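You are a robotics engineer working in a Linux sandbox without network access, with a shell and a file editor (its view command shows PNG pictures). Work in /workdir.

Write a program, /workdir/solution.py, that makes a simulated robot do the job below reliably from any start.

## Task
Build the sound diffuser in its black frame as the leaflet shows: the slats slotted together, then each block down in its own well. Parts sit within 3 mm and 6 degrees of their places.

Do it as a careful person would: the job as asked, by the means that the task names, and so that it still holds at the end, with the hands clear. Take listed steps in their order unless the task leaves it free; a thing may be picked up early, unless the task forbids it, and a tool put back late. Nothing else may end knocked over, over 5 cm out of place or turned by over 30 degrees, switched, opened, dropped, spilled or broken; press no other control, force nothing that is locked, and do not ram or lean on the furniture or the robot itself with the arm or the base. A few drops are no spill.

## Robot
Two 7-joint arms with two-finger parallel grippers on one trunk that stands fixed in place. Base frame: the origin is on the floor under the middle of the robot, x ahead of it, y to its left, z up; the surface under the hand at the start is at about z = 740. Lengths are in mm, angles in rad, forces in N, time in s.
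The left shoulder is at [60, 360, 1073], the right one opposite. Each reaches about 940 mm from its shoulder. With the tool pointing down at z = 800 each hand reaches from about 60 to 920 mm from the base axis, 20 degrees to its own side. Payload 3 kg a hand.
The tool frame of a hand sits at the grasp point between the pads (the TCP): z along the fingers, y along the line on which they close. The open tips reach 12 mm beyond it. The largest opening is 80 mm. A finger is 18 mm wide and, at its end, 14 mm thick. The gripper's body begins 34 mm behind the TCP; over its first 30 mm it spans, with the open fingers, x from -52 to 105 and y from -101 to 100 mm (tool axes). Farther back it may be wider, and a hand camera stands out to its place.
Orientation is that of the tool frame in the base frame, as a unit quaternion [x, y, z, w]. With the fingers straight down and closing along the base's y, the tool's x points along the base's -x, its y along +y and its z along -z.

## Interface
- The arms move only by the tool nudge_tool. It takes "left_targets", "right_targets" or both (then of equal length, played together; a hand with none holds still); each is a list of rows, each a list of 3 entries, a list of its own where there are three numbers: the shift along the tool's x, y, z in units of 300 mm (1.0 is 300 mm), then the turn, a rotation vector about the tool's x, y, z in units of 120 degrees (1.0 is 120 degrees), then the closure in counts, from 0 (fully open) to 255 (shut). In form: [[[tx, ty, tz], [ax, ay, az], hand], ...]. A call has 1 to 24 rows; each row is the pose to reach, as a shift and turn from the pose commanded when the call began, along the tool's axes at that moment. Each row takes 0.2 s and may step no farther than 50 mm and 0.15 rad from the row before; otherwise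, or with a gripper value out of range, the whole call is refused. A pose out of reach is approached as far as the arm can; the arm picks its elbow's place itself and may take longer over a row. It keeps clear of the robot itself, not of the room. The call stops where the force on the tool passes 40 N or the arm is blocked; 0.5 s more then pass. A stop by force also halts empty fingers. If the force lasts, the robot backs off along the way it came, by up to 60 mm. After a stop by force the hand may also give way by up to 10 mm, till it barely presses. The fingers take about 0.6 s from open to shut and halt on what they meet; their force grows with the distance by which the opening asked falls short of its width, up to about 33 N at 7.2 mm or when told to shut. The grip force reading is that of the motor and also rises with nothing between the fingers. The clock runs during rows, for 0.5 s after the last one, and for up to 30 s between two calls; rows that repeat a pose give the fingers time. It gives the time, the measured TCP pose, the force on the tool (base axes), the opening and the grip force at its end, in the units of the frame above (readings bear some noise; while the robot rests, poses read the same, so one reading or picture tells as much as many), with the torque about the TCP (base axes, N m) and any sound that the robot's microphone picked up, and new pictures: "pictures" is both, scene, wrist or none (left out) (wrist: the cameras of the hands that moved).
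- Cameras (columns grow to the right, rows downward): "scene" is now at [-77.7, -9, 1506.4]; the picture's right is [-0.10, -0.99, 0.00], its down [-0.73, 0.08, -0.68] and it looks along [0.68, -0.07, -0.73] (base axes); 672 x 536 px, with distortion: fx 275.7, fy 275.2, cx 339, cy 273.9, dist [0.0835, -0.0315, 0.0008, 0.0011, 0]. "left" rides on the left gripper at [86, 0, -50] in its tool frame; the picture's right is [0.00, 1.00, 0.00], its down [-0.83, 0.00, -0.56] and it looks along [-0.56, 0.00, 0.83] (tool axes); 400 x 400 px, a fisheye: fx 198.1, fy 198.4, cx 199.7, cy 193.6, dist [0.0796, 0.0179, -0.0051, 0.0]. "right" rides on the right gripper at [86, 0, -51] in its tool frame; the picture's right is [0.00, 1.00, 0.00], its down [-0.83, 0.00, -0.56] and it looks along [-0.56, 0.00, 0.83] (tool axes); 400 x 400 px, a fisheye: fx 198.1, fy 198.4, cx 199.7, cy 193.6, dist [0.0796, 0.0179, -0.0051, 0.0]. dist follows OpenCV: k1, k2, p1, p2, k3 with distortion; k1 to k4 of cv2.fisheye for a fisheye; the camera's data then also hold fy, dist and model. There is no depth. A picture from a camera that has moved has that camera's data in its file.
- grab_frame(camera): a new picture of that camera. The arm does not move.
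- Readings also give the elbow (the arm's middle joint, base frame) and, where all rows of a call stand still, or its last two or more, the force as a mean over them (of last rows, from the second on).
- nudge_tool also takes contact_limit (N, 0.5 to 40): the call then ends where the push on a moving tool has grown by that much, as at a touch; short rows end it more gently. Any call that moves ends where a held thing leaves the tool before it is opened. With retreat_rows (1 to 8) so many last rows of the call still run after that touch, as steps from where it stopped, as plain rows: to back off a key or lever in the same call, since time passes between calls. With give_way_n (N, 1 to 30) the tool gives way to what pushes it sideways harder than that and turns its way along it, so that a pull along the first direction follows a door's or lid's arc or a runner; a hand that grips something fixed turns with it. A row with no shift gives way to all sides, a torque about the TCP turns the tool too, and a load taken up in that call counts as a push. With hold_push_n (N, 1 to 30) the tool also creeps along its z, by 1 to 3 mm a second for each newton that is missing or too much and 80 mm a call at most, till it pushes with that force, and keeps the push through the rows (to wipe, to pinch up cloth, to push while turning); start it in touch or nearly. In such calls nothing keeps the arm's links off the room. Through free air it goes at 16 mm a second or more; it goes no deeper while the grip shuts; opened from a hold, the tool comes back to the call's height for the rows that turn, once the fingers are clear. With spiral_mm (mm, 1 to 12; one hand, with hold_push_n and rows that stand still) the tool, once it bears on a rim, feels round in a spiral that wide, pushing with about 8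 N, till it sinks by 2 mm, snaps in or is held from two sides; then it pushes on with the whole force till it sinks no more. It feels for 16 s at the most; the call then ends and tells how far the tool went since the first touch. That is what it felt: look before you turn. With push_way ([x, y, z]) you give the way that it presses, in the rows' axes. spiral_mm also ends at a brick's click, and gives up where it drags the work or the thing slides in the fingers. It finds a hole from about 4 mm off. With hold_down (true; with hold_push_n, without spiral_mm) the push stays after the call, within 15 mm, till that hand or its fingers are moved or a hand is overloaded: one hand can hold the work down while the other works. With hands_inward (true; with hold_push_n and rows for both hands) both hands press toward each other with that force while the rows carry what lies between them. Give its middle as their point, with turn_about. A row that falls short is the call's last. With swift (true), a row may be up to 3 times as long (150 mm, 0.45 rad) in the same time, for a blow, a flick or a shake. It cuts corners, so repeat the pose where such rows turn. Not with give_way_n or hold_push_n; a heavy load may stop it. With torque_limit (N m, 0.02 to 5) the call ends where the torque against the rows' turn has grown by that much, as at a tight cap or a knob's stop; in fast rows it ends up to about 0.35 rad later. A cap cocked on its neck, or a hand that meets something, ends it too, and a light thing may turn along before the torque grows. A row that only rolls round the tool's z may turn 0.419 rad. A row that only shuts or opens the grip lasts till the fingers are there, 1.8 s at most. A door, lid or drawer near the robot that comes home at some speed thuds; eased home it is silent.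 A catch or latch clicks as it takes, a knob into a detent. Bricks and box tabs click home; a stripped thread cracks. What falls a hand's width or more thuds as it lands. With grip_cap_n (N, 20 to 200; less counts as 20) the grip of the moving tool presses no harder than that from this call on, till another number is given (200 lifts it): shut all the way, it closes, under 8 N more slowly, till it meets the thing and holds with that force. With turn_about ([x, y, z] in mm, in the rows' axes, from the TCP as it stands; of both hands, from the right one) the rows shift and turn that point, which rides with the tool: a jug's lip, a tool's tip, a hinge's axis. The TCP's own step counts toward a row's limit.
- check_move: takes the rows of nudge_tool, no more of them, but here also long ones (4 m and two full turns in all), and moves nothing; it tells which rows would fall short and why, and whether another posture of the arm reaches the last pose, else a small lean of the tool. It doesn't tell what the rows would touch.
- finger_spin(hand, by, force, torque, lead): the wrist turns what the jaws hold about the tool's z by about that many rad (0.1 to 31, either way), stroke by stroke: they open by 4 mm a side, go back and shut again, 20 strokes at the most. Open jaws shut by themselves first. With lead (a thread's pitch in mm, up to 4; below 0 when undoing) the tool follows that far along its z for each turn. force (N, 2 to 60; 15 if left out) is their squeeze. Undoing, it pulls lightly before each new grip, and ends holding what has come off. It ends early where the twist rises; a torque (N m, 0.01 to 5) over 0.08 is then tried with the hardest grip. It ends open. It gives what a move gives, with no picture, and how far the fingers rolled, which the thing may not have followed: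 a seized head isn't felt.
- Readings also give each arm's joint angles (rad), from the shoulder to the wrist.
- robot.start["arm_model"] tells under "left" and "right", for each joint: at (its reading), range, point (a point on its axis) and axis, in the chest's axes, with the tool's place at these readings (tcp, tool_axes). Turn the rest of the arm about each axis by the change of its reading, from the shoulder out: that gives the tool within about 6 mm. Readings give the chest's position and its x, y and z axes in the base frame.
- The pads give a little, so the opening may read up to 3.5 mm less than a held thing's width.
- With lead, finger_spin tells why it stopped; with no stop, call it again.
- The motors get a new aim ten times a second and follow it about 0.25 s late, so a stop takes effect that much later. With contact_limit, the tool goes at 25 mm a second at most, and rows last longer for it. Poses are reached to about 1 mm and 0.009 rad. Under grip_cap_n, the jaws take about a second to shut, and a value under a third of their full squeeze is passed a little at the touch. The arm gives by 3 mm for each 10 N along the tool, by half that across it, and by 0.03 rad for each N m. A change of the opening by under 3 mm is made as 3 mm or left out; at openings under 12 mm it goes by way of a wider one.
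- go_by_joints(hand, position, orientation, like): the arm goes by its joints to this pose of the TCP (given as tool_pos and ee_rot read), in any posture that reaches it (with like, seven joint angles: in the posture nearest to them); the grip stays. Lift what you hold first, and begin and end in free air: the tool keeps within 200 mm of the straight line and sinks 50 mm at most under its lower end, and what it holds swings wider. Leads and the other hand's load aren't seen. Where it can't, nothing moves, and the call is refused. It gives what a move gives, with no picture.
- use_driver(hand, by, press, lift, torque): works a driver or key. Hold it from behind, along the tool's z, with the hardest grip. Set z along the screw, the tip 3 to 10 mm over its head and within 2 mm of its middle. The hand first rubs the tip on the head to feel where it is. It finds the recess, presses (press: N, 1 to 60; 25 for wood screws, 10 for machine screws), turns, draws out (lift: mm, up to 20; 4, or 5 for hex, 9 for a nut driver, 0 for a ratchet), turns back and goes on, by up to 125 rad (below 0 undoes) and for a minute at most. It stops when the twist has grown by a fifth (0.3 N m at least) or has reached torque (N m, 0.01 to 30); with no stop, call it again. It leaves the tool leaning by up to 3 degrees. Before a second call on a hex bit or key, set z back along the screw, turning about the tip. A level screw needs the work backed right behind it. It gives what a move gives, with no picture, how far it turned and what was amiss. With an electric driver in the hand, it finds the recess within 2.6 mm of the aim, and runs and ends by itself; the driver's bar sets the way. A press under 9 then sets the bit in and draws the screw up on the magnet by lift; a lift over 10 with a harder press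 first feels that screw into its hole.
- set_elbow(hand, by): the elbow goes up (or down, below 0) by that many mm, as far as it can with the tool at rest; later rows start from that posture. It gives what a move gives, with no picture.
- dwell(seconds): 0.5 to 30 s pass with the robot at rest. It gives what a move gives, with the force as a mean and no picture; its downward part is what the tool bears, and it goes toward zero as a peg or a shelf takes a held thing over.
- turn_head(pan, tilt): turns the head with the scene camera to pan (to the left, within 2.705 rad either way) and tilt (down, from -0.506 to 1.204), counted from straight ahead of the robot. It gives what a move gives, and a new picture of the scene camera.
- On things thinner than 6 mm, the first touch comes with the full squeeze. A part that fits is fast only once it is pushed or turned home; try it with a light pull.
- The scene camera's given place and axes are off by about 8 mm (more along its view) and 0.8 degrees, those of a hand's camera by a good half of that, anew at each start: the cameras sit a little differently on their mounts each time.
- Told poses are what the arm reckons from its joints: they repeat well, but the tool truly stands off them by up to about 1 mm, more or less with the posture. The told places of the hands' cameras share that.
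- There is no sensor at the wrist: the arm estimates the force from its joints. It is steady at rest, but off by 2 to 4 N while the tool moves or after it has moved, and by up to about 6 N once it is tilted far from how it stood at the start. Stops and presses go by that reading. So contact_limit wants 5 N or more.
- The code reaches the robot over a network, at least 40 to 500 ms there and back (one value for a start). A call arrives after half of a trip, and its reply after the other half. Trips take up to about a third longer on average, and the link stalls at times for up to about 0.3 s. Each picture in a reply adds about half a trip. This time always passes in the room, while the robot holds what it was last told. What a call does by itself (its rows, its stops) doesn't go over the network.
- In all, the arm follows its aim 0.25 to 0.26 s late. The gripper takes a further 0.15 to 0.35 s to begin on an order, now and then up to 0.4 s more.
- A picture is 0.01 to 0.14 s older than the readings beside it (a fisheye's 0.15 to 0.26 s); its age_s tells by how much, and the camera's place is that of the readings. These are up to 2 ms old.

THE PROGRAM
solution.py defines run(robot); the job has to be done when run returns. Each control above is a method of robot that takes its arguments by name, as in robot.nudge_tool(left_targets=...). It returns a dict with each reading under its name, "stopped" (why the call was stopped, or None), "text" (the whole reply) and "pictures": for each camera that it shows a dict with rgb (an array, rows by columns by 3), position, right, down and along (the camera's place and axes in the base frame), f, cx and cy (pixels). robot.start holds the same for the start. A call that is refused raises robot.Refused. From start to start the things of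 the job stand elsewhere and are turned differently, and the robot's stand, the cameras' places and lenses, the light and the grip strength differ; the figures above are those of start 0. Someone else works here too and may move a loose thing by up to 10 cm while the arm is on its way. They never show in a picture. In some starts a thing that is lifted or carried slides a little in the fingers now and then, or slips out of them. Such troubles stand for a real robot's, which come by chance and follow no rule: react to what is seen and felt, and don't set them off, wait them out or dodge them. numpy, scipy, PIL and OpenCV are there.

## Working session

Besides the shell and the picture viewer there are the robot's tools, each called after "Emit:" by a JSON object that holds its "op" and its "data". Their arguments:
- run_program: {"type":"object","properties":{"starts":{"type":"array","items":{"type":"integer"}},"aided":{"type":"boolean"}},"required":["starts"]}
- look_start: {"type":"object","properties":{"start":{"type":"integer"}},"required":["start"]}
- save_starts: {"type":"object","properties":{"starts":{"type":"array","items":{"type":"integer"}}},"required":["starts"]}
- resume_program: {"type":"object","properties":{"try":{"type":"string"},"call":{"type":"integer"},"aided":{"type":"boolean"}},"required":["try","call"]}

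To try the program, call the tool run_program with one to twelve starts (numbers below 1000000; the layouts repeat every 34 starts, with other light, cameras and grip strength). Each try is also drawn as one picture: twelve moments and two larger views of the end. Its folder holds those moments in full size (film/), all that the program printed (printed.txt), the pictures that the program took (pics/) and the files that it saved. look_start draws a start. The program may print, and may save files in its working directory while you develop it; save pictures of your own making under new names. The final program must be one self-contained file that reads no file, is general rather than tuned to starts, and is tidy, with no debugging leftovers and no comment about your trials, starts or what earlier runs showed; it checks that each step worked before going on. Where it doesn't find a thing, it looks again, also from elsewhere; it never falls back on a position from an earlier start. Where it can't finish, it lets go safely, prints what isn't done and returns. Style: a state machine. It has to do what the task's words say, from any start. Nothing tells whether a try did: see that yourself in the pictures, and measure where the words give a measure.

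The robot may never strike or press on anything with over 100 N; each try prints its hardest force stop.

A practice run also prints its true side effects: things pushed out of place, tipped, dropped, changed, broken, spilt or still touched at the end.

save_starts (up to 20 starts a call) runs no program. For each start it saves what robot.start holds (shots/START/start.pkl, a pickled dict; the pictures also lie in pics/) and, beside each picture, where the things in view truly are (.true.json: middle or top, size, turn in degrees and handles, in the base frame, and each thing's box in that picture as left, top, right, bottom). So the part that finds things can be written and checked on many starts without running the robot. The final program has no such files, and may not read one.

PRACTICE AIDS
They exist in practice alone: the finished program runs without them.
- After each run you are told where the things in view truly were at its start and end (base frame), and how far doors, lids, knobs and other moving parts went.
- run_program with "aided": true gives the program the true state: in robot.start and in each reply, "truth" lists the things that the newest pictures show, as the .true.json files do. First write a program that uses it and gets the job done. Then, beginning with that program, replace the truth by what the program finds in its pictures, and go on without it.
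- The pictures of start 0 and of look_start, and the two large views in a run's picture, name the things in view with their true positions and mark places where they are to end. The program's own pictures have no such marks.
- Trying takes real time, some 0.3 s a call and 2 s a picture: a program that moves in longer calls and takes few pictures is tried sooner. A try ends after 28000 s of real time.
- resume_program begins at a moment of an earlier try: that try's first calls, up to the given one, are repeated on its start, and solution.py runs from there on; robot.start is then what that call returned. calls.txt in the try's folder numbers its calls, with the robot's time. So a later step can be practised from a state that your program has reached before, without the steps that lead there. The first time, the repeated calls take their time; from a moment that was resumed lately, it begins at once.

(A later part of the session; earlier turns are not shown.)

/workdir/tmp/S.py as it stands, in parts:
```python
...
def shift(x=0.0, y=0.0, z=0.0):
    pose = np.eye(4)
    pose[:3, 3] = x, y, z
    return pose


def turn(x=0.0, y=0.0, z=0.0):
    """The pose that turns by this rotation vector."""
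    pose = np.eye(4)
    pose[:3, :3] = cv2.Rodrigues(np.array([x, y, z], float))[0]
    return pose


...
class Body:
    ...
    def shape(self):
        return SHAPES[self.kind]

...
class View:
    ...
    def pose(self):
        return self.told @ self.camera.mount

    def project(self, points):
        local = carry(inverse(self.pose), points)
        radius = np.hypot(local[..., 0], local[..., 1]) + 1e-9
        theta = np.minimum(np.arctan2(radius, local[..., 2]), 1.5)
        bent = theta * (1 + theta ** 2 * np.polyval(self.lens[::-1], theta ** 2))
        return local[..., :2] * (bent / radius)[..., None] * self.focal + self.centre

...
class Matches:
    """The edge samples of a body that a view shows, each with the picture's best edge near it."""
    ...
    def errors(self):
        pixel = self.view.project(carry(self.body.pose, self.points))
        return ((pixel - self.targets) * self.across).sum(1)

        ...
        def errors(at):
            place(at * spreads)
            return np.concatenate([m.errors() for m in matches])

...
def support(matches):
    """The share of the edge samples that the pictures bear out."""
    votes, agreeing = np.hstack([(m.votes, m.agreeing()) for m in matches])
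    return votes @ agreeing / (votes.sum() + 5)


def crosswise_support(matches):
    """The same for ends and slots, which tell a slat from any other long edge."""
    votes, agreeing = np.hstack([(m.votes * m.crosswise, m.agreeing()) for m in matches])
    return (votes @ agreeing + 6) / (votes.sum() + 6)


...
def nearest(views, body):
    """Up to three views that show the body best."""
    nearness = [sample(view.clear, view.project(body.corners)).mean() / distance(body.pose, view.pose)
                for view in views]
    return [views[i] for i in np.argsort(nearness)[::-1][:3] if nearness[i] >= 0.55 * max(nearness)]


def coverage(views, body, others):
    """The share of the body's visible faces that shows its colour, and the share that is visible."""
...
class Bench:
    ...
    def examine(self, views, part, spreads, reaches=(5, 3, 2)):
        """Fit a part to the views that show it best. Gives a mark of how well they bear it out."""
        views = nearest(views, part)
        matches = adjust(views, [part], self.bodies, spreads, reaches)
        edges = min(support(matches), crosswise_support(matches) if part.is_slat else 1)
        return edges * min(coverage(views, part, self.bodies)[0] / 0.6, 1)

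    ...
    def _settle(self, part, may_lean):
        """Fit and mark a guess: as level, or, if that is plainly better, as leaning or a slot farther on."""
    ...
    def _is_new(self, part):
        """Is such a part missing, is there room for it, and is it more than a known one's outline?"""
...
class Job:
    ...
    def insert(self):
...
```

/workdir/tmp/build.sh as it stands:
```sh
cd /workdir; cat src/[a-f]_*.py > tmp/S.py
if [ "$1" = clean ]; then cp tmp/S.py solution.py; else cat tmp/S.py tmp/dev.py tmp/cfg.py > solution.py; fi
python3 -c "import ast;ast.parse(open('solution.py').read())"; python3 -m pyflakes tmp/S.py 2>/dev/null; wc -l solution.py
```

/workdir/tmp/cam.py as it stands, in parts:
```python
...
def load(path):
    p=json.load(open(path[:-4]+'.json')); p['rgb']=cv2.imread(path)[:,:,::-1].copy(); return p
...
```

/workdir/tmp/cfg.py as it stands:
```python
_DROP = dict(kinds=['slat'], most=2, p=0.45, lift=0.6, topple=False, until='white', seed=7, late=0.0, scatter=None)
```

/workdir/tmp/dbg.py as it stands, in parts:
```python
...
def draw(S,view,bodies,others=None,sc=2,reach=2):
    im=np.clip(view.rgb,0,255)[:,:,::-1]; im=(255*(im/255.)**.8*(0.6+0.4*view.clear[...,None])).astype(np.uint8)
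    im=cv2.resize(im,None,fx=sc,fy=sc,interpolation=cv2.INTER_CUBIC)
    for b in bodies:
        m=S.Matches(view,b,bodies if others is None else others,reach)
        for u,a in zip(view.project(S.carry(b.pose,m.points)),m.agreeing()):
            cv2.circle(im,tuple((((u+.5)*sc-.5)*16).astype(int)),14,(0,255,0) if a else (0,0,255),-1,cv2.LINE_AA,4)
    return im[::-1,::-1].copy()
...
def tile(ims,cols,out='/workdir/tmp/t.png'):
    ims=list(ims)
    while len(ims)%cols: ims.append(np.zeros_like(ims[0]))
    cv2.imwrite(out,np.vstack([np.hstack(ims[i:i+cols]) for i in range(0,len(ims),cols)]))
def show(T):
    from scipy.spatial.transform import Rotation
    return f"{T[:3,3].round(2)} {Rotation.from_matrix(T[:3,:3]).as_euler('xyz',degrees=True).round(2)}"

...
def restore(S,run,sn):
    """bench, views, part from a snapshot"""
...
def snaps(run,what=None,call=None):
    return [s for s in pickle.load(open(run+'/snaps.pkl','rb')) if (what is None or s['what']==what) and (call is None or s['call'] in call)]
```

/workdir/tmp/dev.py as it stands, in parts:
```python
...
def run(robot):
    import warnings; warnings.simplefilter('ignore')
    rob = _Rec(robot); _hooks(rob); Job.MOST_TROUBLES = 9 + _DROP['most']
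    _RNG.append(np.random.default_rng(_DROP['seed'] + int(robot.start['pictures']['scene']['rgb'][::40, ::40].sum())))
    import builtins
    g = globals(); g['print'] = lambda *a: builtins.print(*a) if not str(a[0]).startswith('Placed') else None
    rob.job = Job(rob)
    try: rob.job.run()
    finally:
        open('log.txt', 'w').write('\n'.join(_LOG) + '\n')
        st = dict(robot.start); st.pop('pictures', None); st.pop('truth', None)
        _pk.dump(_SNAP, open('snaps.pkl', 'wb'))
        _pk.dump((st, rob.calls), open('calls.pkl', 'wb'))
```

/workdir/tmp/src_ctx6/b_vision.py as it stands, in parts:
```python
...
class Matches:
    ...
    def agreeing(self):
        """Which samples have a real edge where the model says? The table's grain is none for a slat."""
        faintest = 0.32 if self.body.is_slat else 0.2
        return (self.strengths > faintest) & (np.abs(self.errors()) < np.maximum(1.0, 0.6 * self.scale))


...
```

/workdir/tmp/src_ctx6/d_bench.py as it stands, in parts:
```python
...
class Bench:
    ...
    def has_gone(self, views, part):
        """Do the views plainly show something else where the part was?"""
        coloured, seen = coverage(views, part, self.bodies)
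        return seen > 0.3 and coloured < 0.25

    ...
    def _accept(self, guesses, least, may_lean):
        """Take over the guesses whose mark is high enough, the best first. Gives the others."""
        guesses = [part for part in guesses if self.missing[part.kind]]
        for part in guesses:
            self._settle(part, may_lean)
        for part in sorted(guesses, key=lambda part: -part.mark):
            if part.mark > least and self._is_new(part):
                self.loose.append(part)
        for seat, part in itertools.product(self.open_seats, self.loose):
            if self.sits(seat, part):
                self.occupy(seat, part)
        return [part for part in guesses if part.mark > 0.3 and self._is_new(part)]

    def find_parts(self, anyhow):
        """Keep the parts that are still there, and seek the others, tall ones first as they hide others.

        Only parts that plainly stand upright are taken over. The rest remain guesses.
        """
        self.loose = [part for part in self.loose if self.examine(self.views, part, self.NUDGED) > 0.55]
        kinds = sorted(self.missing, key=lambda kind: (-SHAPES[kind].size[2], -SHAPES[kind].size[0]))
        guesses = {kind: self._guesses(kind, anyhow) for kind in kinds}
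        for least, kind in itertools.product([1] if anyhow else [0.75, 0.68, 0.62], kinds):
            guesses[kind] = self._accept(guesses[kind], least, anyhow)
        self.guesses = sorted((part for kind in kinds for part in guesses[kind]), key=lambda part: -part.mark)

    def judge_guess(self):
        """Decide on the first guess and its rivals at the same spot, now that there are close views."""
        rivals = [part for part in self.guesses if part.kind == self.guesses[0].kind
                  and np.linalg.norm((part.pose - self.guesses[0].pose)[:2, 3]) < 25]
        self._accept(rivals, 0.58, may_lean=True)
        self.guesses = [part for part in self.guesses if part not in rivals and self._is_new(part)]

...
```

```bash
cd /workdir; cat tmp/dbg.py tmp/t24.py tmp/t21.py tmp/t27.py
```

```text
import sys,json,glob,pickle,time
import numpy as np, cv2
np.set_printoptions(suppress=True,precision=2,linewidth=200)
def pic(path):
    p=json.load(open(path[:-4]+'.json')); p['rgb']=cv2.imread(path)[:,:,::-1].copy(); return p
def mkview(S,path,cam,opening=80):
    p=pic(path); told=np.eye(4); told[:3,:3]=np.array([p['right'],p['down'],p['along']]).T; told[:3,3]=p['position']
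    nom=np.eye(4); nom[:3,:3]=np.array([[0,1,0],[-.827,0,-.562],[-.562,0,.827]]).T; nom[:3,3]=[86,0,-50.5]
    return S.View(p,cam,told@np.linalg.inv(nom),opening)
def draw(S,view,bodies,others=None,sc=2,reach=2):
    im=np.clip(view.rgb,0,255)[:,:,::-1]; im=(255*(im/255.)**.8*(0.6+0.4*view.clear[...,None])).astype(np.uint8)
    im=cv2.resize(im,None,fx=sc,fy=sc,interpolation=cv2.INTER_CUBIC)
    for b in bodies:
        m=S.Matches(view,b,bodies if others is None else others,reach)
        for u,a in zip(view.project(S.carry(b.pose,m.points)),m.agreeing()):
            cv2.circle(im,tuple((((u+.5)*sc-.5)*16).astype(int)),14,(0,255,0) if a else (0,0,255),-1,cv2.LINE_AA,4)
    return im[::-1,::-1].copy()
PAL={'wood':(60,140,190),'white':(255,255,255),'grey':(150,150,150),'black':(90,0,0),'orange':(0,100,255),'green':(0,200,0),'brown':(120,0,160),'yellow':(0,255,255)}
def classes(view):
    return sum(view.shares[k][...,None]*np.array(c) for k,c in PAL.items()).astype(np.uint8)[::-1,::-1].copy()
def tile(ims,cols,out='/workdir/tmp/t.png'):
    ims=list(ims)
    while len(ims)%cols: ims.append(np.zeros_like(ims[0]))
    cv2.imwrite(out,np.vstack([np.hstack(ims[i:i+cols]) for i in range(0,len(ims),cols)]))
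def show(T):
    from scipy.spatial.transform import Rotation
    return f"{T[:3,3].round(2)} {Rotation.from_matrix(T[:3,:3]).as_euler('xyz',degrees=True).round(2)}"

_VC={}; _PF={}
def picfile(run,n):
    import os
    if run not in _PF:
        st,c=pickle.load(open(run+'/calls.pkl','rb')); files=sorted(glob.glob(run+'/pics/*.png'),key=lambda f:int(os.path.basename(f).split('_')[0]))[3:]
        _PF[run]=dict(zip([i+1 for i,(_,k,o) in enumerate(c) if not isinstance(o,str) and o.get('pictures')],files))
    return _PF[run][n]
def restore(S,run,sn):
    """bench, views, part from a snapshot"""
    b=S.Bench()
    if sn['frame'] is not None: b.set_frame(sn['frame'].copy())
    if sn['leaflet'] is not None: b.leaflet=S.Body('leaflet',sn['leaflet'])
    for s,p in zip(b.seats,sn['seats']):
        if p is not None: s.part=S.Body(s.kind,p.copy())
    b.loose=[S.Body(k,p.copy()) for k,p in sn['loose']]
    views=[]
    for (n,h),tool,op,mount in sn['views']:
        if (run,n) not in _VC:
            if len(_VC)>40: _VC.clear()
            cam=S.Camera(); cam.mount=mount; _VC[run,n]=S.View(pic(picfile(run,n)),cam,tool,op); _VC[run,n].tag=(n,h)
        views.append(_VC[run,n])
    part=None
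    if sn['part']: part=b.bodies[sn['part'][2]] if sn['part'][2] is not None else S.Body(sn['part'][0],sn['part'][1].copy())
    return b,views,part
def snaps(run,what=None,call=None):
    return [s for s in pickle.load(open(run+'/snaps.pkl','rb')) if (what is None or s['what']==what) and (call is None or s['call'] in call)]
# views of grip/examine snapshots with overlay: RUN what:call...
import sys; sys.path.insert(0,'/workdir/tmp')
from dbg import *
import S
run='runs/'+sys.argv[1]; ims=[]
for a in sys.argv[2:]:
    what,call,*idx=a.split(':'); sn=[s for s in snaps(run) if s['what']==what and s['call']<=int(call)][-1]; b,V,part=restore(S,run,sn)
    if what=='grip': g=b.find_grip(V,part,sn["extra"],False)
    elif what=='examine': b.examine(V,part,*sn['extra'])
    v=V[int(idx[0]) if idx else 0]
    im=draw(S,v,[part] if part else [],b.bodies,sc=2.5); c=(v.project(part.pose[:3,3]) if part else np.array([200,200])); c=np.clip((1000-c*2.5).astype(int),200,800)
    im=im[c[1]-200:c[1]+200,c[0]-200:c[0]+200].copy(); cv2.putText(im,f"{sn['call']}",(5,20),0,.7,(255,255,0),2); ims.append(im)
tile(ims,min(len(ims),4))
# redo a survey + judging offline (with the views of the following judge snapshots)
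import sys; sys.path.insert(0,'/workdir/tmp')
from dbg import *
import S
for a in sys.argv[1:]:
    run,call=a.split(':'); run='runs/'+run; call=int(call); t=time.time()
    SN=snaps(run); sn=[s for s in SN if s['what']=='parts' and s['call']<=call][-1]; b,V,_=restore(S,run,sn); b.views=V
    n0=len(b.loose); b.find_parts(True)
    print(a,dict(b.missing),f'{time.time()-t:.0f}s'); 
    for g in b.guesses[:5]: print('   ',g.kind,show(g.pose),round(g.mark,2))
    js=[s for s in SN if s['what']=='judge' and sn['call']<s['call']<=call]
    if js and b.guesses:
        b.views=restore(S,run,js[0])[1]; l0=list(b.loose); b.judge_guess()
        print('  ->',[(g.kind,show(g.pose),round(g.mark,2)) for g in b.loose if g not in l0])
import sys; sys.path.insert(0,'/workdir/tmp')
from dbg import *
import S
run='runs/'+sys.argv[1]; sn=[s for s in snaps(run) if s['what']=='parts' and s['call']<=int(sys.argv[2])][-1]; b,V,_=restore(S,run,sn); b.views=V
b.loose = [p for p in b.loose if b.examine(V,p,b.NUDGED)>0.55]
for kind in b.missing:
  for g in b._guesses(kind,True):
    if np.hypot(*(g.pose[:2,3]-[float(x) for x in sys.argv[3:5]]))<40:
        s=show(g.pose); b._settle(g,True); print(s,'->',show(g.pose),round(g.mark,2),b._is_new(g),round(S.coverage(V,g,b.bodies)[0],2),S.gaps(g.solids,np.concatenate([o.solids for o in b.bodies])).min().round(1))
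```

```bash
cd /workdir; cat > tmp/t33.py <<'E'
# overlay of a slat at a given pose on the views of calls: RUN kind x y z yaw roll calls...
import sys; sys.path.insert(0,'/workdir/tmp')
from dbg import *
import S
run='runs/'+sys.argv[1]; kind=sys.argv[2]+' slat'; x,y,z,yaw,roll=map(float,sys.argv[3:8]); ims=[]
for call in sys.argv[8:]:
    sn=[s for s in snaps(run) if s['what'] in('judge','examine','parts') and s['call']<=int(call)][-1]; b,V,_=restore(S,run,sn)
    b.loose=[p for p in b.loose if np.hypot(*(p.pose[:2,3]-(x,y)))>60]
    part=S.Body(kind,S.shift(x,y,z)@S.turn(z=np.radians(yaw))@S.turn(x=np.radians(roll)))
    m=b.examine(V,part,[2,2,1,0.002,0.002,0.02],(3,2,2)); N=S.nearest(V,part); M=[S.Matches(v,part,b.bodies,2) for v in N]
    print(call,show(part.pose),'mark',round(m,2),'support',round(S.support(M),2),'cross',round(S.crosswise_support(M),2),'cov',np.round(S.coverage(N,part,b.bodies),2),[np.percentile(q.strengths,[25,50,75]).round(2) for q in M])
    for v in N[:2]:
        for bodies in ([],[part]):
            im=draw(S,v,bodies,b.bodies,sc=2.5); c=v.project(part.pose[:3,3]); c=np.clip((1000-c*2.5).astype(int),200,800)
            im=im[c[1]-200:c[1]+200,c[0]-200:c[0]+200].copy(); cv2.putText(im,f"{v.tag[0]}",(5,20),0,.7,(255,255,0),2); ims.append(im)
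tile(ims,4)
E
rm -f tmp/t.png; python3 tmp/t33.py 025_start73 short 470 399 754 90 0 181 192 222;python3 tmp/t33.py 025_start73 short 470 399 754 90 180 181 192 222
```

```text
181 [470.06 397.91 754.09] [-0.    0.   89.88] mark 0.71 support 0.74 cross 0.79 cov [0.98 0.99] [array([0.33, 0.41, 0.87])]
192 [469.8  399.55 752.68] [-0.    0.   89.97] mark 0.38 support 0.74 cross 0.38 cov [0.98 1.  ] [array([0.37, 0.42, 0.87]), array([0.29, 0.33, 0.37]), array([0.38, 0.41, 0.86])]
222 [469.69 399.72 752.7 ] [-0.    0.01 89.91] mark 0.38 support 0.75 cross 0.38 cov [0.97 1.  ] [array([0.37, 0.43, 0.85]), array([0.3 , 0.33, 0.35]), array([0.29, 0.34, 0.37])]
181 [470.08 397.88 754.07] [180.    0.   89.9] mark 0.47 support 0.65 cross 0.47 cov [0.98 0.84] [array([0.3 , 0.38, 0.86])]
192 [469.8  399.58 752.74] [180.     0.    89.98] mark 0.26 support 0.65 cross 0.26 cov [0.97 0.95] [array([0.36, 0.41, 0.87]), array([0.28, 0.33, 0.37]), array([0.37, 0.41, 0.86])]
222 [469.69 399.7  752.74] [179.99   0.01  89.92] mark 0.26 support 0.69 cross 0.26 cov [0.95 0.95] [array([0.36, 0.41, 0.85]), array([0.3 , 0.33, 0.36]), array([0.28, 0.34, 0.37])]
```

View /workdir/tmp/t.png

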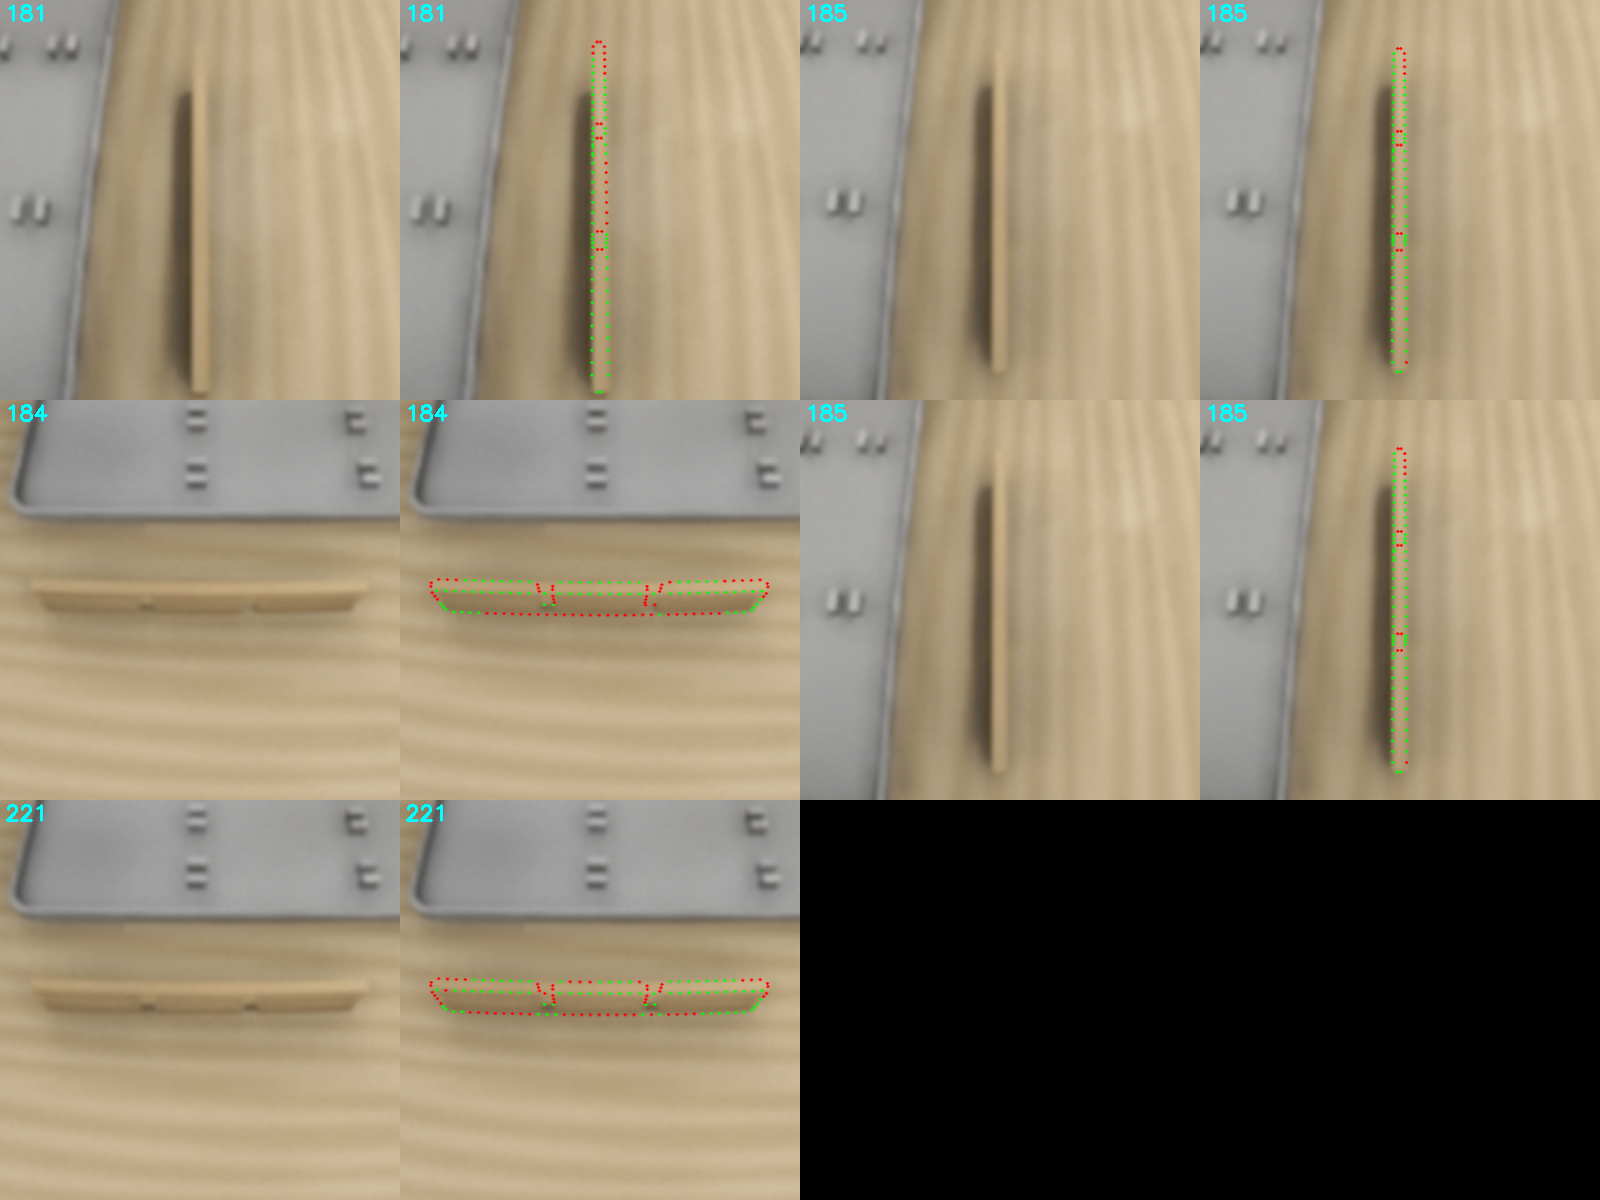

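```bash
cd /workdir; cat > tmp/t34.py <<'E'
import sys; sys.path.insert(0,'/workdir/tmp')
from dbg import *
import S,os
def feats(b,part):
    N=S.nearest(b.views,part); M=[S.Matches(v,part,b.bodies,2) for v in N]
    st=np.hstack([m.strengths for m in M]); near=np.hstack([np.abs(m.errors())<np.maximum(1,0.6*m.scale) for m in M]); vo=np.hstack([m.votes for m in M]); cr=np.hstack([m.crosswise for m in M])
    out=[S.support(M)]
    for t in (0.32,0.27,0.22,0.17): out.append(((vo*cr)@(near&(st>t))+6)/((vo*cr).sum()+6))
    return np.round(out+[S.coverage(N,part,b.bodies)[0]],2)
runs=[r for r in sorted(glob.glob('runs/0*')) if os.path.exists(r+'/snaps.pkl')][-70:]
for run in runs[int(sys.argv[1])::2][::-1]:
    for sn in snaps(run,'judge'):
        if 'slat' not in sn['extra'][0][0]: continue
        k,p=sn['extra'][0]
        try: b,V,_=restore(S,run,sn)
        except Exception as e: continue
        if abs(p[2,2])>0.9 and abs(p[2,3]-758)<3 and abs(p[1,3]-b.frame.pose[1,3]-295)<15 and p[0,3]>b.frame.pose[0,3]-80: continue
        b.views=V; R=[S.Body(kk,pp) for kk,pp in sn['extra'] if kk==k and np.linalg.norm((pp-p)[:2,3])<25]
        for r in R: b._settle(r,True)
        r=max(R,key=lambda r:r.mark)
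        print(run[5:],sn['call'],k[:5],r.pose[:3,3].round(),'up%.1f'%r.pose[2,2],'%.2f'%r.mark,feats(b,r),'new' if b._is_new(r) else '',flush=True)
E
(OMP_NUM_THREADS=1 timeout 500 python3 tmp/t34.py 0 > tmp/o1.txt 2>&1 &) ; OMP_NUM_THREADS=1 timeout 500 python3 tmp/t34.py 1 > tmp/o2.txt 2>&1; sleep 20; cat tmp/o1.txt tmp/o2.txt | wc -l; cat tmp/o1.txt tmp/o2.txt | grep new | awk '{print}' | sed 's/start//; s/  */ /g' | sort -t'u' -k2.7 | cut -c1-120 | head -130
```

```text
90
016_46 189 long [444. -33. 846.] up0.0 0.09 [0.11 0.08 0.1 0.19 0.26 0.8 ] new
016_53 195 long [516. 31. 817.] up1.0 0.10 [0.1 0.11 0.14 0.26 0.39 0.97] new
025_76 176 short [ 553. -152. 836.] up1.0 0.14 [0.16 0.26 0.29 0.4 0.46 0.93] new
016_46 185 long [ 631. -105. 838.] up1.0 0.15 [0.17 0.16 0.16 0.17 0.24 0.54] new
016_46 183 long [ 633. -160. 798.] up1.0 0.16 [0.4 0.26 0.26 0.26 0.29 0.44] new
025_73 194 short [ 262. -106. 758.] up1.0 0.17 [0.17 0.23 0.23 0.28 0.35 0.95] new
013_54 65 short [ 360. -270. 758.] up1.0 0.17 [0.17 0.24 0.24 0.25 0.3 0.95] new
020_71 24 short [ 311. -105. 758.] up1.0 0.17 [0.17 0.24 0.24 0.26 0.34 0.95] new
025_73 224 short [516. 56. 855.] up1.0 0.18 [0.23 0.23 0.25 0.33 0.39 0.89] new
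025_76 207 short [528. 449. 759.] up0.1 0.18 [0.25 0.23 0.29 0.46 0.52 0.8 ] new
025_76 203 short [614. -37. 857.] up1.0 0.21 [0.21 0.41 0.44 0.44 0.45 0.68] new
025_73 199 short [259. 184. 754.] up1.0 0.21 [0.38 0.21 0.21 0.21 0.3 0.95] new
025_76 183 short [ 786. -139. 793.] up1.0 0.23 [0.26 0.3 0.31 0.4 0.51 0.62] new
016_61 103 short [ 535. -328. 857.] up1.0 0.24 [0.24 0.31 0.39 0.42 0.54 0.57] new
025_82 139 long [445. 385. 746.] up0.0 0.24 [0.28 0.25 0.25 0.26 0.28 0.97] new
025_76 185 short [794. -50. 771.] up1.0 0.28 [0.43 0.31 0.31 0.32 0.4 0.94] new
025_76 180 short [786. 27. 787.] up1.0 0.30 [0.3 0.4 0.41 0.42 0.43 0.67] new
025_73 218 short [690. 4. 760.] up1.0 0.39 [0.33 0.5 0.5 0.51 0.51 0.93] new
025_73 222 short [470. 400. 753.] up1.0 0.39 [0.74 0.39 0.47 0.71 0.86 0.97] new
025_73 220 short [690. 96. 759.] up1.0 0.41 [0.41 0.44 0.46 0.48 0.5 0.87] new
025_76 201 short [ 791. -108. 764.] up1.0 0.41 [0.41 0.47 0.47 0.47 0.54 0.92] new
025_73 197 short [695. 143. 761.] up0.9 0.42 [0.5 0.43 0.44 0.44 0.49 0.86] new
025_73 201 short [690. 41. 759.] up1.0 0.43 [0.45 0.43 0.43 0.43 0.43 0.91] new
016_46 206 short [391. 201. 753.] up1.0 0.64 [0.84 0.67 0.8 0.86 0.89 0.97] new
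025_76 83 long [741. -9. 781.] up1.0 0.71 [0.9 0.71 0.73 0.73 0.73 0.94] new
025_76 173 long [537. 261. 742.] up0.0 0.74 [0.74 0.74 0.77 0.84 0.91 0.98] new
016_61 71 long [841. 157. 751.] up0.4 0.74 [0.74 0.88 0.89 0.89 0.9 0.89] new
016_57 72 long [805. 309. 760.] up0.3 0.74 [0.8 0.74 0.74 0.74 0.74 0.96] new
025_73 168 short [657. 338. 751.] up0.4 0.74 [0.85 0.8 0.8 0.8 0.8 0.97] new
025_76 87 short [746. 255. 757.] up1.0 0.74 [0.86 0.68 0.74 0.83 0.89 0.97] new
016_53 51 long [708. 89. 785.] up1.0 0.76 [0.89 0.81 0.85 0.86 0.87 0.95] new
015_39 52 long [697. 354. 751.] up0.5 0.78 [0.78 0.88 0.88 0.88 0.89 0.9 ] new
013_36 51 long [712. 174. 780.] up1.0 0.79 [0.92 0.79 0.8 0.81 0.81 0.96] new
025_83 56 long [695. 80. 783.] up1.0 0.80 [0.92 0.8 0.81 0.81 0.82 0.95] new
025_83 77 long [695. 79. 783.] up1.0 0.82 [0.89 0.82 0.85 0.85 0.86 0.94] new
013_36 111 long [713. 181. 778.] up1.0 0.82 [0.93 0.87 0.88 0.88 0.88 0.96] new
014_57 52 long [799. 307. 751.] up0.5 0.83 [0.82 0.86 0.87 0.88 0.88 0.85] new
016_50 52 long [699. 204. 751.] up0.4 0.83 [0.82 0.9 0.9 0.91 0.91 0.86] new
013_34 96 long [737. 184. 755.] up0.0 0.83 [0.83 0.84 0.85 0.89 0.91 0.97] new
016_46 54 long [668. 159. 751.] up0.6 0.83 [0.85 0.83 0.84 0.85 0.85 0.97] new
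016_46 130 long [668. 159. 751.] up0.6 0.83 [0.88 0.83 0.83 0.84 0.84 0.98] new
016_53 140 long [789. 252. 750.] up0.4 0.86 [0.91 0.86 0.86 0.87 0.87 0.9 ] new
025_81 115 long [690. 304. 755.] up0.0 0.86 [0.91 0.86 0.86 0.87 0.87 0.98] new
014_61 138 long [815. 155. 755.] up0.0 0.87 [0.87 0.89 0.89 0.89 0.89 0.97] new
016_57 108 long [774. 311. 755.] up0.0 0.87 [0.87 0.92 0.93 0.93 0.93 0.98] new
016_46 75 long [706. 64. 762.] up1.0 0.87 [0.94 0.87 0.89 0.9 0.95 0.93] new
014_35 97 long [642. -83. 782.] up1.0 0.88 [0.94 0.87 0.87 0.88 0.88 0.96] new
013_41 73 long [ 617. -132. 769.] up0.0 0.89 [0.93 0.89 0.89 0.89 0.89 0.96] new
025_79 115 short [552. 260. 756.] up1.0 0.89 [0.93 0.89 0.92 0.92 0.93 0.98] new
014_61 58 long [771. 154. 755.] up0.0 0.90 [0.9 0.9 0.9 0.9 0.91 0.98] new
016_57 110 long [816. 309. 755.] up0.0 0.90 [0.9 0.91 0.91 0.91 0.91 0.97] new
016_50 105 long [719. 199. 755.] up0.0 0.90 [0.9 0.91 0.91 0.91 0.91 0.98] new
015_42 105 short [692. 254. 755.] up0.0 0.90 [0.9 0.94 0.94 0.94 0.94 0.93] new
016_43 70 long [748. 255. 745.] up0.1 0.90 [0.91 0.9 0.9 0.9 0.9 0.97] new
013_54 72 short [711. 203. 758.] up1.0 0.90 [0.94 0.93 0.95 0.95 0.95 0.98] new
013_36 178 long [712. 174. 779.] up1.0 0.91 [0.94 0.91 0.92 0.92 0.92 0.97] new
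025_79 75 long [608. 51. 781.] up1.0 0.91 [0.95 0.91 0.92 0.93 0.93 0.94] new
016_57 52 long [780. 306. 755.] up0.0 0.92 [0.92 0.93 0.93 0.93 0.93 0.98] new
016_43 162 short [604. 63. 774.] up0.0 0.93 [0.93 0.94 0.94 0.94 0.94 0.9 ] new
016_43 106 long [745. 255. 746.] up0.0 0.93 [0.93 0.94 0.94 0.94 0.94 0.98] new
016_46 181 long [469. -78. 806.] up-0.0 0.07 [0.07 0.08 0.09 0.1 0.16 0.93] new
025_82 151 long [529. -51. 801.] up-1.0 0.13 [0.12 0.24 0.35 0.49 0.68 0.97] new
025_82 160 long [ 529. -173. 802.] up-1.0 0.13 [0.14 0.14 0.2 0.32 0.49 0.73] new
025_82 113 long [ 501. -216. 842.] up-1.0 0.14 [0.18 0.18 0.23 0.34 0.46 0.68] new
025_82 135 long [ 653. -231. 747.] up-0.0 0.15 [0.25 0.15 0.27 0.4 0.45 0.95] new
025_82 157 long [306. 95. 754.] up-1.0 0.16 [0.16 0.18 0.18 0.19 0.27 0.93] new
025_82 111 long [ 537. -188. 787.] up-1.0 0.17 [0.2 0.17 0.23 0.34 0.46 0.96] new
025_82 179 long [ 638. -234. 754.] up-0.0 0.18 [0.33 0.21 0.37 0.49 0.65 0.94] new
025_82 153 long [ 501. -220. 837.] up-1.0 0.19 [0.19 0.23 0.28 0.35 0.48 0.63] new
016_46 187 long [587. -4. 741.] up-0.0 0.20 [0.27 0.19 0.3 0.44 0.46 0.86] new
025_82 109 long [ 556. -144. 764.] up-1.0 0.23 [0.22 0.25 0.28 0.35 0.51 0.96] new
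025_82 177 long [741. -90. 771.] up-1.0 0.37 [0.37 0.5 0.52 0.52 0.52 0.92] new
025_82 133 long [743. -83. 773.] up-1.0 0.40 [0.41 0.42 0.43 0.47 0.49 0.9 ] new
013_54 158 long [768. 201. 751.] up-0.5 0.63 [0.87 0.68 0.7 0.71 0.71 0.97] new
016_53 118 long [438. 385. 744.] up-0.3 0.64 [0.64 0.7 0.72 0.77 0.78 0.98] new
016_53 197 long [442. 383. 741.] up-0.0 0.65 [0.66 0.73 0.81 0.84 0.89 0.98] new
025_82 104 short [447. 244. 743.] up-0.0 0.68 [0.67 0.72 0.81 0.86 0.89 0.98] new
016_53 193 long [724. 503. 742.] up-0.0 0.72 [0.71 0.72 0.79 0.86 0.92 0.97] new
016_53 167 long [442. 383. 742.] up-0.0 0.75 [0.65 0.78 0.82 0.86 0.92 0.98] new
016_46 152 long [669. 151. 752.] up-0.6 0.76 [0.88 0.82 0.82 0.83 0.83 0.98] new
025_82 129 short [447. 289. 740.] up-0.1 0.79 [0.87 0.79 0.8 0.8 0.8 0.99] new
025_81 62 long [669. 306. 752.] up-0.6 0.80 [0.91 0.8 0.8 0.81 0.82 0.97] new
025_82 58 long [745. 202. 752.] up-0.5 0.81 [0.81 0.89 0.89 0.89 0.89 0.92] new
016_61 92 long [851. 158. 746.] up-0.0 0.83 [0.83 0.84 0.84 0.86 0.87 0.94] new
025_76 58 long [768. 258. 751.] up-0.3 0.84 [0.84 0.89 0.89 0.89 0.89 0.98] new
013_34 54 long [676. 109. 773.] up-0.0 0.91 [0.94 0.91 0.91 0.91 0.91 0.98] new
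016_50 72 long [743. 200. 750.] up-0.4 0.92 [0.95 0.92 0.92 0.92 0.92 0.93] new
```

```bash
cd /workdir; cat > tmp/e4.py <<'E'
import sys; sys.path.insert(0,'tmp'); from ed import sub
sub('src/b_vision.py','''        """Which samples have a real edge where the model says? The table's grain is none for a slat."""
        faintest = 0.32 if self.body.is_slat else 0.2
''','''        """Which samples have a real edge where the model says? The table's grain is none along a slat."""
        faintest = np.where(self.body.is_slat & ~self.crosswise, 0.32, 0.2)
''')
sub('src/d_bench.py','''        Only parts that plainly stand upright are taken over. The rest remain guesses.
        """
        self.loose = [part for part in self.loose if self.examine(self.views, part, self.NUDGED) > 0.55]
''','''        Only parts that plainly stand upright are taken over. The rest remain guesses, led by the
        known parts that show badly.
        """
        faint = [part for part in self.loose if self.examine(self.views, part, self.NUDGED) < 0.55]
        self.loose = [part for part in self.loose if part not in faint]
''',
'''        self.guesses = sorted((part for kind in kinds for part in guesses[kind]), key=lambda part: -part.mark)
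''','''        self.guesses = [part for part in faint if self._is_new(part) and not self.has_gone(self.views, part)]
        self.guesses += sorted((part for kind in kinds for part in guesses[kind]), key=lambda part: -part.mark)
''',
'''        rivals = [part for part in self.guesses if part.kind == self.guesses[0].kind
                  and np.linalg.norm((part.pose - self.guesses[0].pose)[:2, 3]) < 25]
''','''        first = self.guesses[0]
        rivals = [part for part in self.guesses if part.shape.colour == first.shape.colour
                  and np.linalg.norm((part.pose - first.pose)[:2, 3]) < (25 if part.kind == first.kind else 60)]
''',
'''        for part in sorted(guesses, key=lambda part: -part.mark):
            if part.mark > least''','''        # A long slat has a head start, since a stretch of it passes for a short one.
        for part in sorted(guesses, key=lambda part: -part.mark - 0.1 * (part.kind == "long slat")):
            if part.mark > least''')
E
python3 tmp/e4.py; sh tmp/build.sh; python3 - <<'E'
import pickle
st,calls=pickle.load(open('/workdir/runs/025_start76/calls.pkl','rb'))
for i,(n,k,o) in enumerate(calls):
    if isinstance(o,dict) and o.get('stopped') and 'asked' not in o['stopped']: print(i+1,o['stopped'],o['left_tool_pos'],o['left_gripper_width'],o['left_contact_force'])
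E
(OMP_NUM_THREADS=1 python3 tmp/t21.py 025_start73:194 025_start76:176 > tmp/o1.txt &); OMP_NUM_THREADS=1 python3 tmp/t21.py 025_start82:104 025_start81:24; sleep 15; cat tmp/o1.txt
```

```text
1896 solution.py
41 stopped in row 5 (left hand): the held thing left the tool; the commanded pose is now the measured one [783.2, 255.4, 854.4] 0.0 [0.5, -0.8, 0.9]
65 the held thing left the tool [731.3, -40.7, 895.6] 0.0 [0.5, -0.4, 0.6]
114 the held thing left the tool [746.8, 252.7, 852.5] 0.0 [-0.6, 0.9, -0.2]
149 stopped in row 2 (left hand): the force on the tool passed its limit at 40 N (the readings are from after the stop); the commanded pose is now the measured one [770.6, 259.7, 769.8] 4.3 [-0.6, 1.1, 2.4]
025_start82:104 {'long slat': 1} 40s
    long slat [446.57 289.35 742.64] [-90.     0.    89.82] 0.74
    long slat [447.04 289.3  744.16] [-76.39  -0.17  89.65] 0.68
    long slat [447.01 289.3  744.28] [-76.35  -0.17  89.65] 0.66
    long slat [ 537.   -150.47  788.87] [174.42  -4.5   93.43] 0.62
    long slat [ 527.71 -154.47  800.01] [-180.      0.     90.19] 0.61
  -> [('long slat', '[446.78 289.62 743.09] [-90.     0.01  90.1 ]', np.float64(0.76))]
025_start81:24 {'long slat': 2, 'short slat': 4, 'white block': 4, 'orange block': 4, 'green block': 3, 'brown block': 3} 105s
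    short slat [540.6  305.52 756.4 ] [ 0.02 -0.   90.33] 0.91
    short slat [540.68 305.52 757.32] [ 0.02 -0.01 90.29] 0.91
    short slat [648.68 305.74 757.94] [ 0.01 -0.01 90.23] 0.9
    brown block [787.77 386.4  794.86] [ 0.2  -1.28  1.15] 0.89
    brown block [787.74 386.4  794.89] [ 0.2  -1.29  1.15] 0.89
  -> [('short slat', '[540.69 305.52 757.1 ] [ 0.04 -0.   90.34]', np.float64(0.92))]
025_start73:194 {'short slat': 1} 33s
    short slat [467.06 399.04 742.02] [90.    0.   90.01] 0.0
    short slat [469.79 399.68 752.69] [-0.    0.   89.96] 0.68
    short slat [615.91 197.65 742.08] [-90.    -0.    -0.66] 0.66
    short slat [469.48 399.93 754.79] [ 0.01  0.   89.72] 0.63
    short slat [598.78 -81.03 747.9 ] [75.34 -1.95 -0.78] 0.62
  -> [('short slat', '[469.74 399.72 752.98] [ 0.01  0.01 89.93]', np.float64(0.68))]
025_start76:176 {'long slat': 1, 'short slat': 1} 76s
    short slat [527.78 457.84 753.75] [ 0.    0.01 -2.51] 0.0
    short slat [536.8  215.87 742.48] [90.    0.   89.54] 0.72
    long slat [537.17 260.99 742.52] [-90.     0.    89.51] 0.72
    long slat [537.02 261.15 743.66] [-90.    -0.    89.49] 0.71
    short slat [537.56 306.13 742.42] [90.   -0.   89.47] 0.7
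  -> []
```

```bash
cd /workdir; cp tmp/o1.txt tmp/o1_old.txt; (OMP_NUM_THREADS=1 timeout 500 python3 tmp/t34.py 0 > tmp/o1.txt 2>&1 &) ; OMP_NUM_THREADS=1 timeout 500 python3 tmp/t34.py 1 > tmp/o2.txt 2>&1; sleep 20; cat tmp/o1.txt tmp/o2.txt | grep new | sed 's/start//; s/  */ /g; s/up-/up/' | sort -t'u' -k2.5 | cut -c1-120 | awk -F'up' '{split($2,a," "); if (a[2]>0.3 && a[2]<0.78) print}'
```

```text
016_46 187 long [587. -4. 741.] up0.0 0.33 [0.33 0.19 0.3 0.44 0.46 0.86] new
025_76 185 short [794. -65. 773.] up1.0 0.33 [0.42 0.27 0.28 0.36 0.44 0.94] new
025_76 180 short [791. 19. 775.] up1.0 0.34 [0.38 0.32 0.32 0.39 0.43 0.91] new
025_82 135 long [ 655. -231. 746.] up0.1 0.34 [0.39 0.18 0.29 0.45 0.55 0.95] new
025_82 177 long [741. -76. 764.] up1.0 0.38 [0.38 0.46 0.47 0.63 0.69 0.93] new
025_73 218 short [690. 4. 760.] up1.0 0.39 [0.33 0.5 0.5 0.51 0.51 0.93] new
025_82 133 long [743. -83. 773.] up1.0 0.41 [0.41 0.42 0.43 0.47 0.49 0.9 ] new
025_73 220 short [690. 96. 759.] up1.0 0.41 [0.41 0.44 0.46 0.48 0.5 0.87] new
025_76 201 short [ 791. -108. 764.] up1.0 0.41 [0.41 0.47 0.47 0.47 0.54 0.92] new
025_82 179 long [ 638. -234. 754.] up0.0 0.43 [0.43 0.21 0.37 0.49 0.65 0.94] new
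025_73 201 short [690. 41. 759.] up1.0 0.43 [0.45 0.43 0.43 0.43 0.43 0.91] new
025_73 197 short [695. 143. 761.] up0.9 0.45 [0.51 0.43 0.44 0.44 0.49 0.86] new
016_53 118 long [438. 385. 744.] up0.3 0.66 [0.66 0.7 0.72 0.77 0.78 0.98] new
013_54 158 long [768. 201. 751.] up0.5 0.66 [0.88 0.68 0.7 0.71 0.71 0.97] new
016_53 197 long [442. 383. 741.] up0.0 0.69 [0.7 0.73 0.81 0.84 0.89 0.98] new
025_82 104 short [447. 244. 743.] up0.0 0.72 [0.72 0.72 0.81 0.86 0.89 0.98] new
025_76 83 long [741. -9. 781.] up1.0 0.73 [0.9 0.71 0.73 0.73 0.73 0.94] new
016_57 72 long [805. 309. 760.] up0.3 0.74 [0.8 0.74 0.74 0.74 0.74 0.96] new
025_73 168 short [657. 338. 751.] up0.4 0.74 [0.85 0.8 0.8 0.8 0.8 0.97] new
016_61 71 long [841. 157. 751.] up0.4 0.75 [0.75 0.88 0.89 0.89 0.9 0.89] new
016_53 167 long [442. 383. 742.] up0.0 0.77 [0.68 0.78 0.82 0.86 0.92 0.98] new
025_73 222 short [470. 400. 752.] up1.0 0.77 [0.78 0.38 0.47 0.69 0.89 0.97] new
016_46 152 long [669. 151. 752.] up0.6 0.77 [0.88 0.82 0.82 0.83 0.83 0.98] new
```

```bash
cd /workdir; sed -i 's/Job.MOST_TROUBLES = 9 + _DROP/Job.MOST_TROUBLES = 14 + _DROP/' tmp/dev.py; echo "_DROP = dict(kinds=['slat'], most=2, p=0.5, lift=0.8, topple=False, until='white', seed=8, late=0.0, scatter=None)" > tmp/cfg.py; sh tmp/build.sh
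```

```text
1896 solution.py
```

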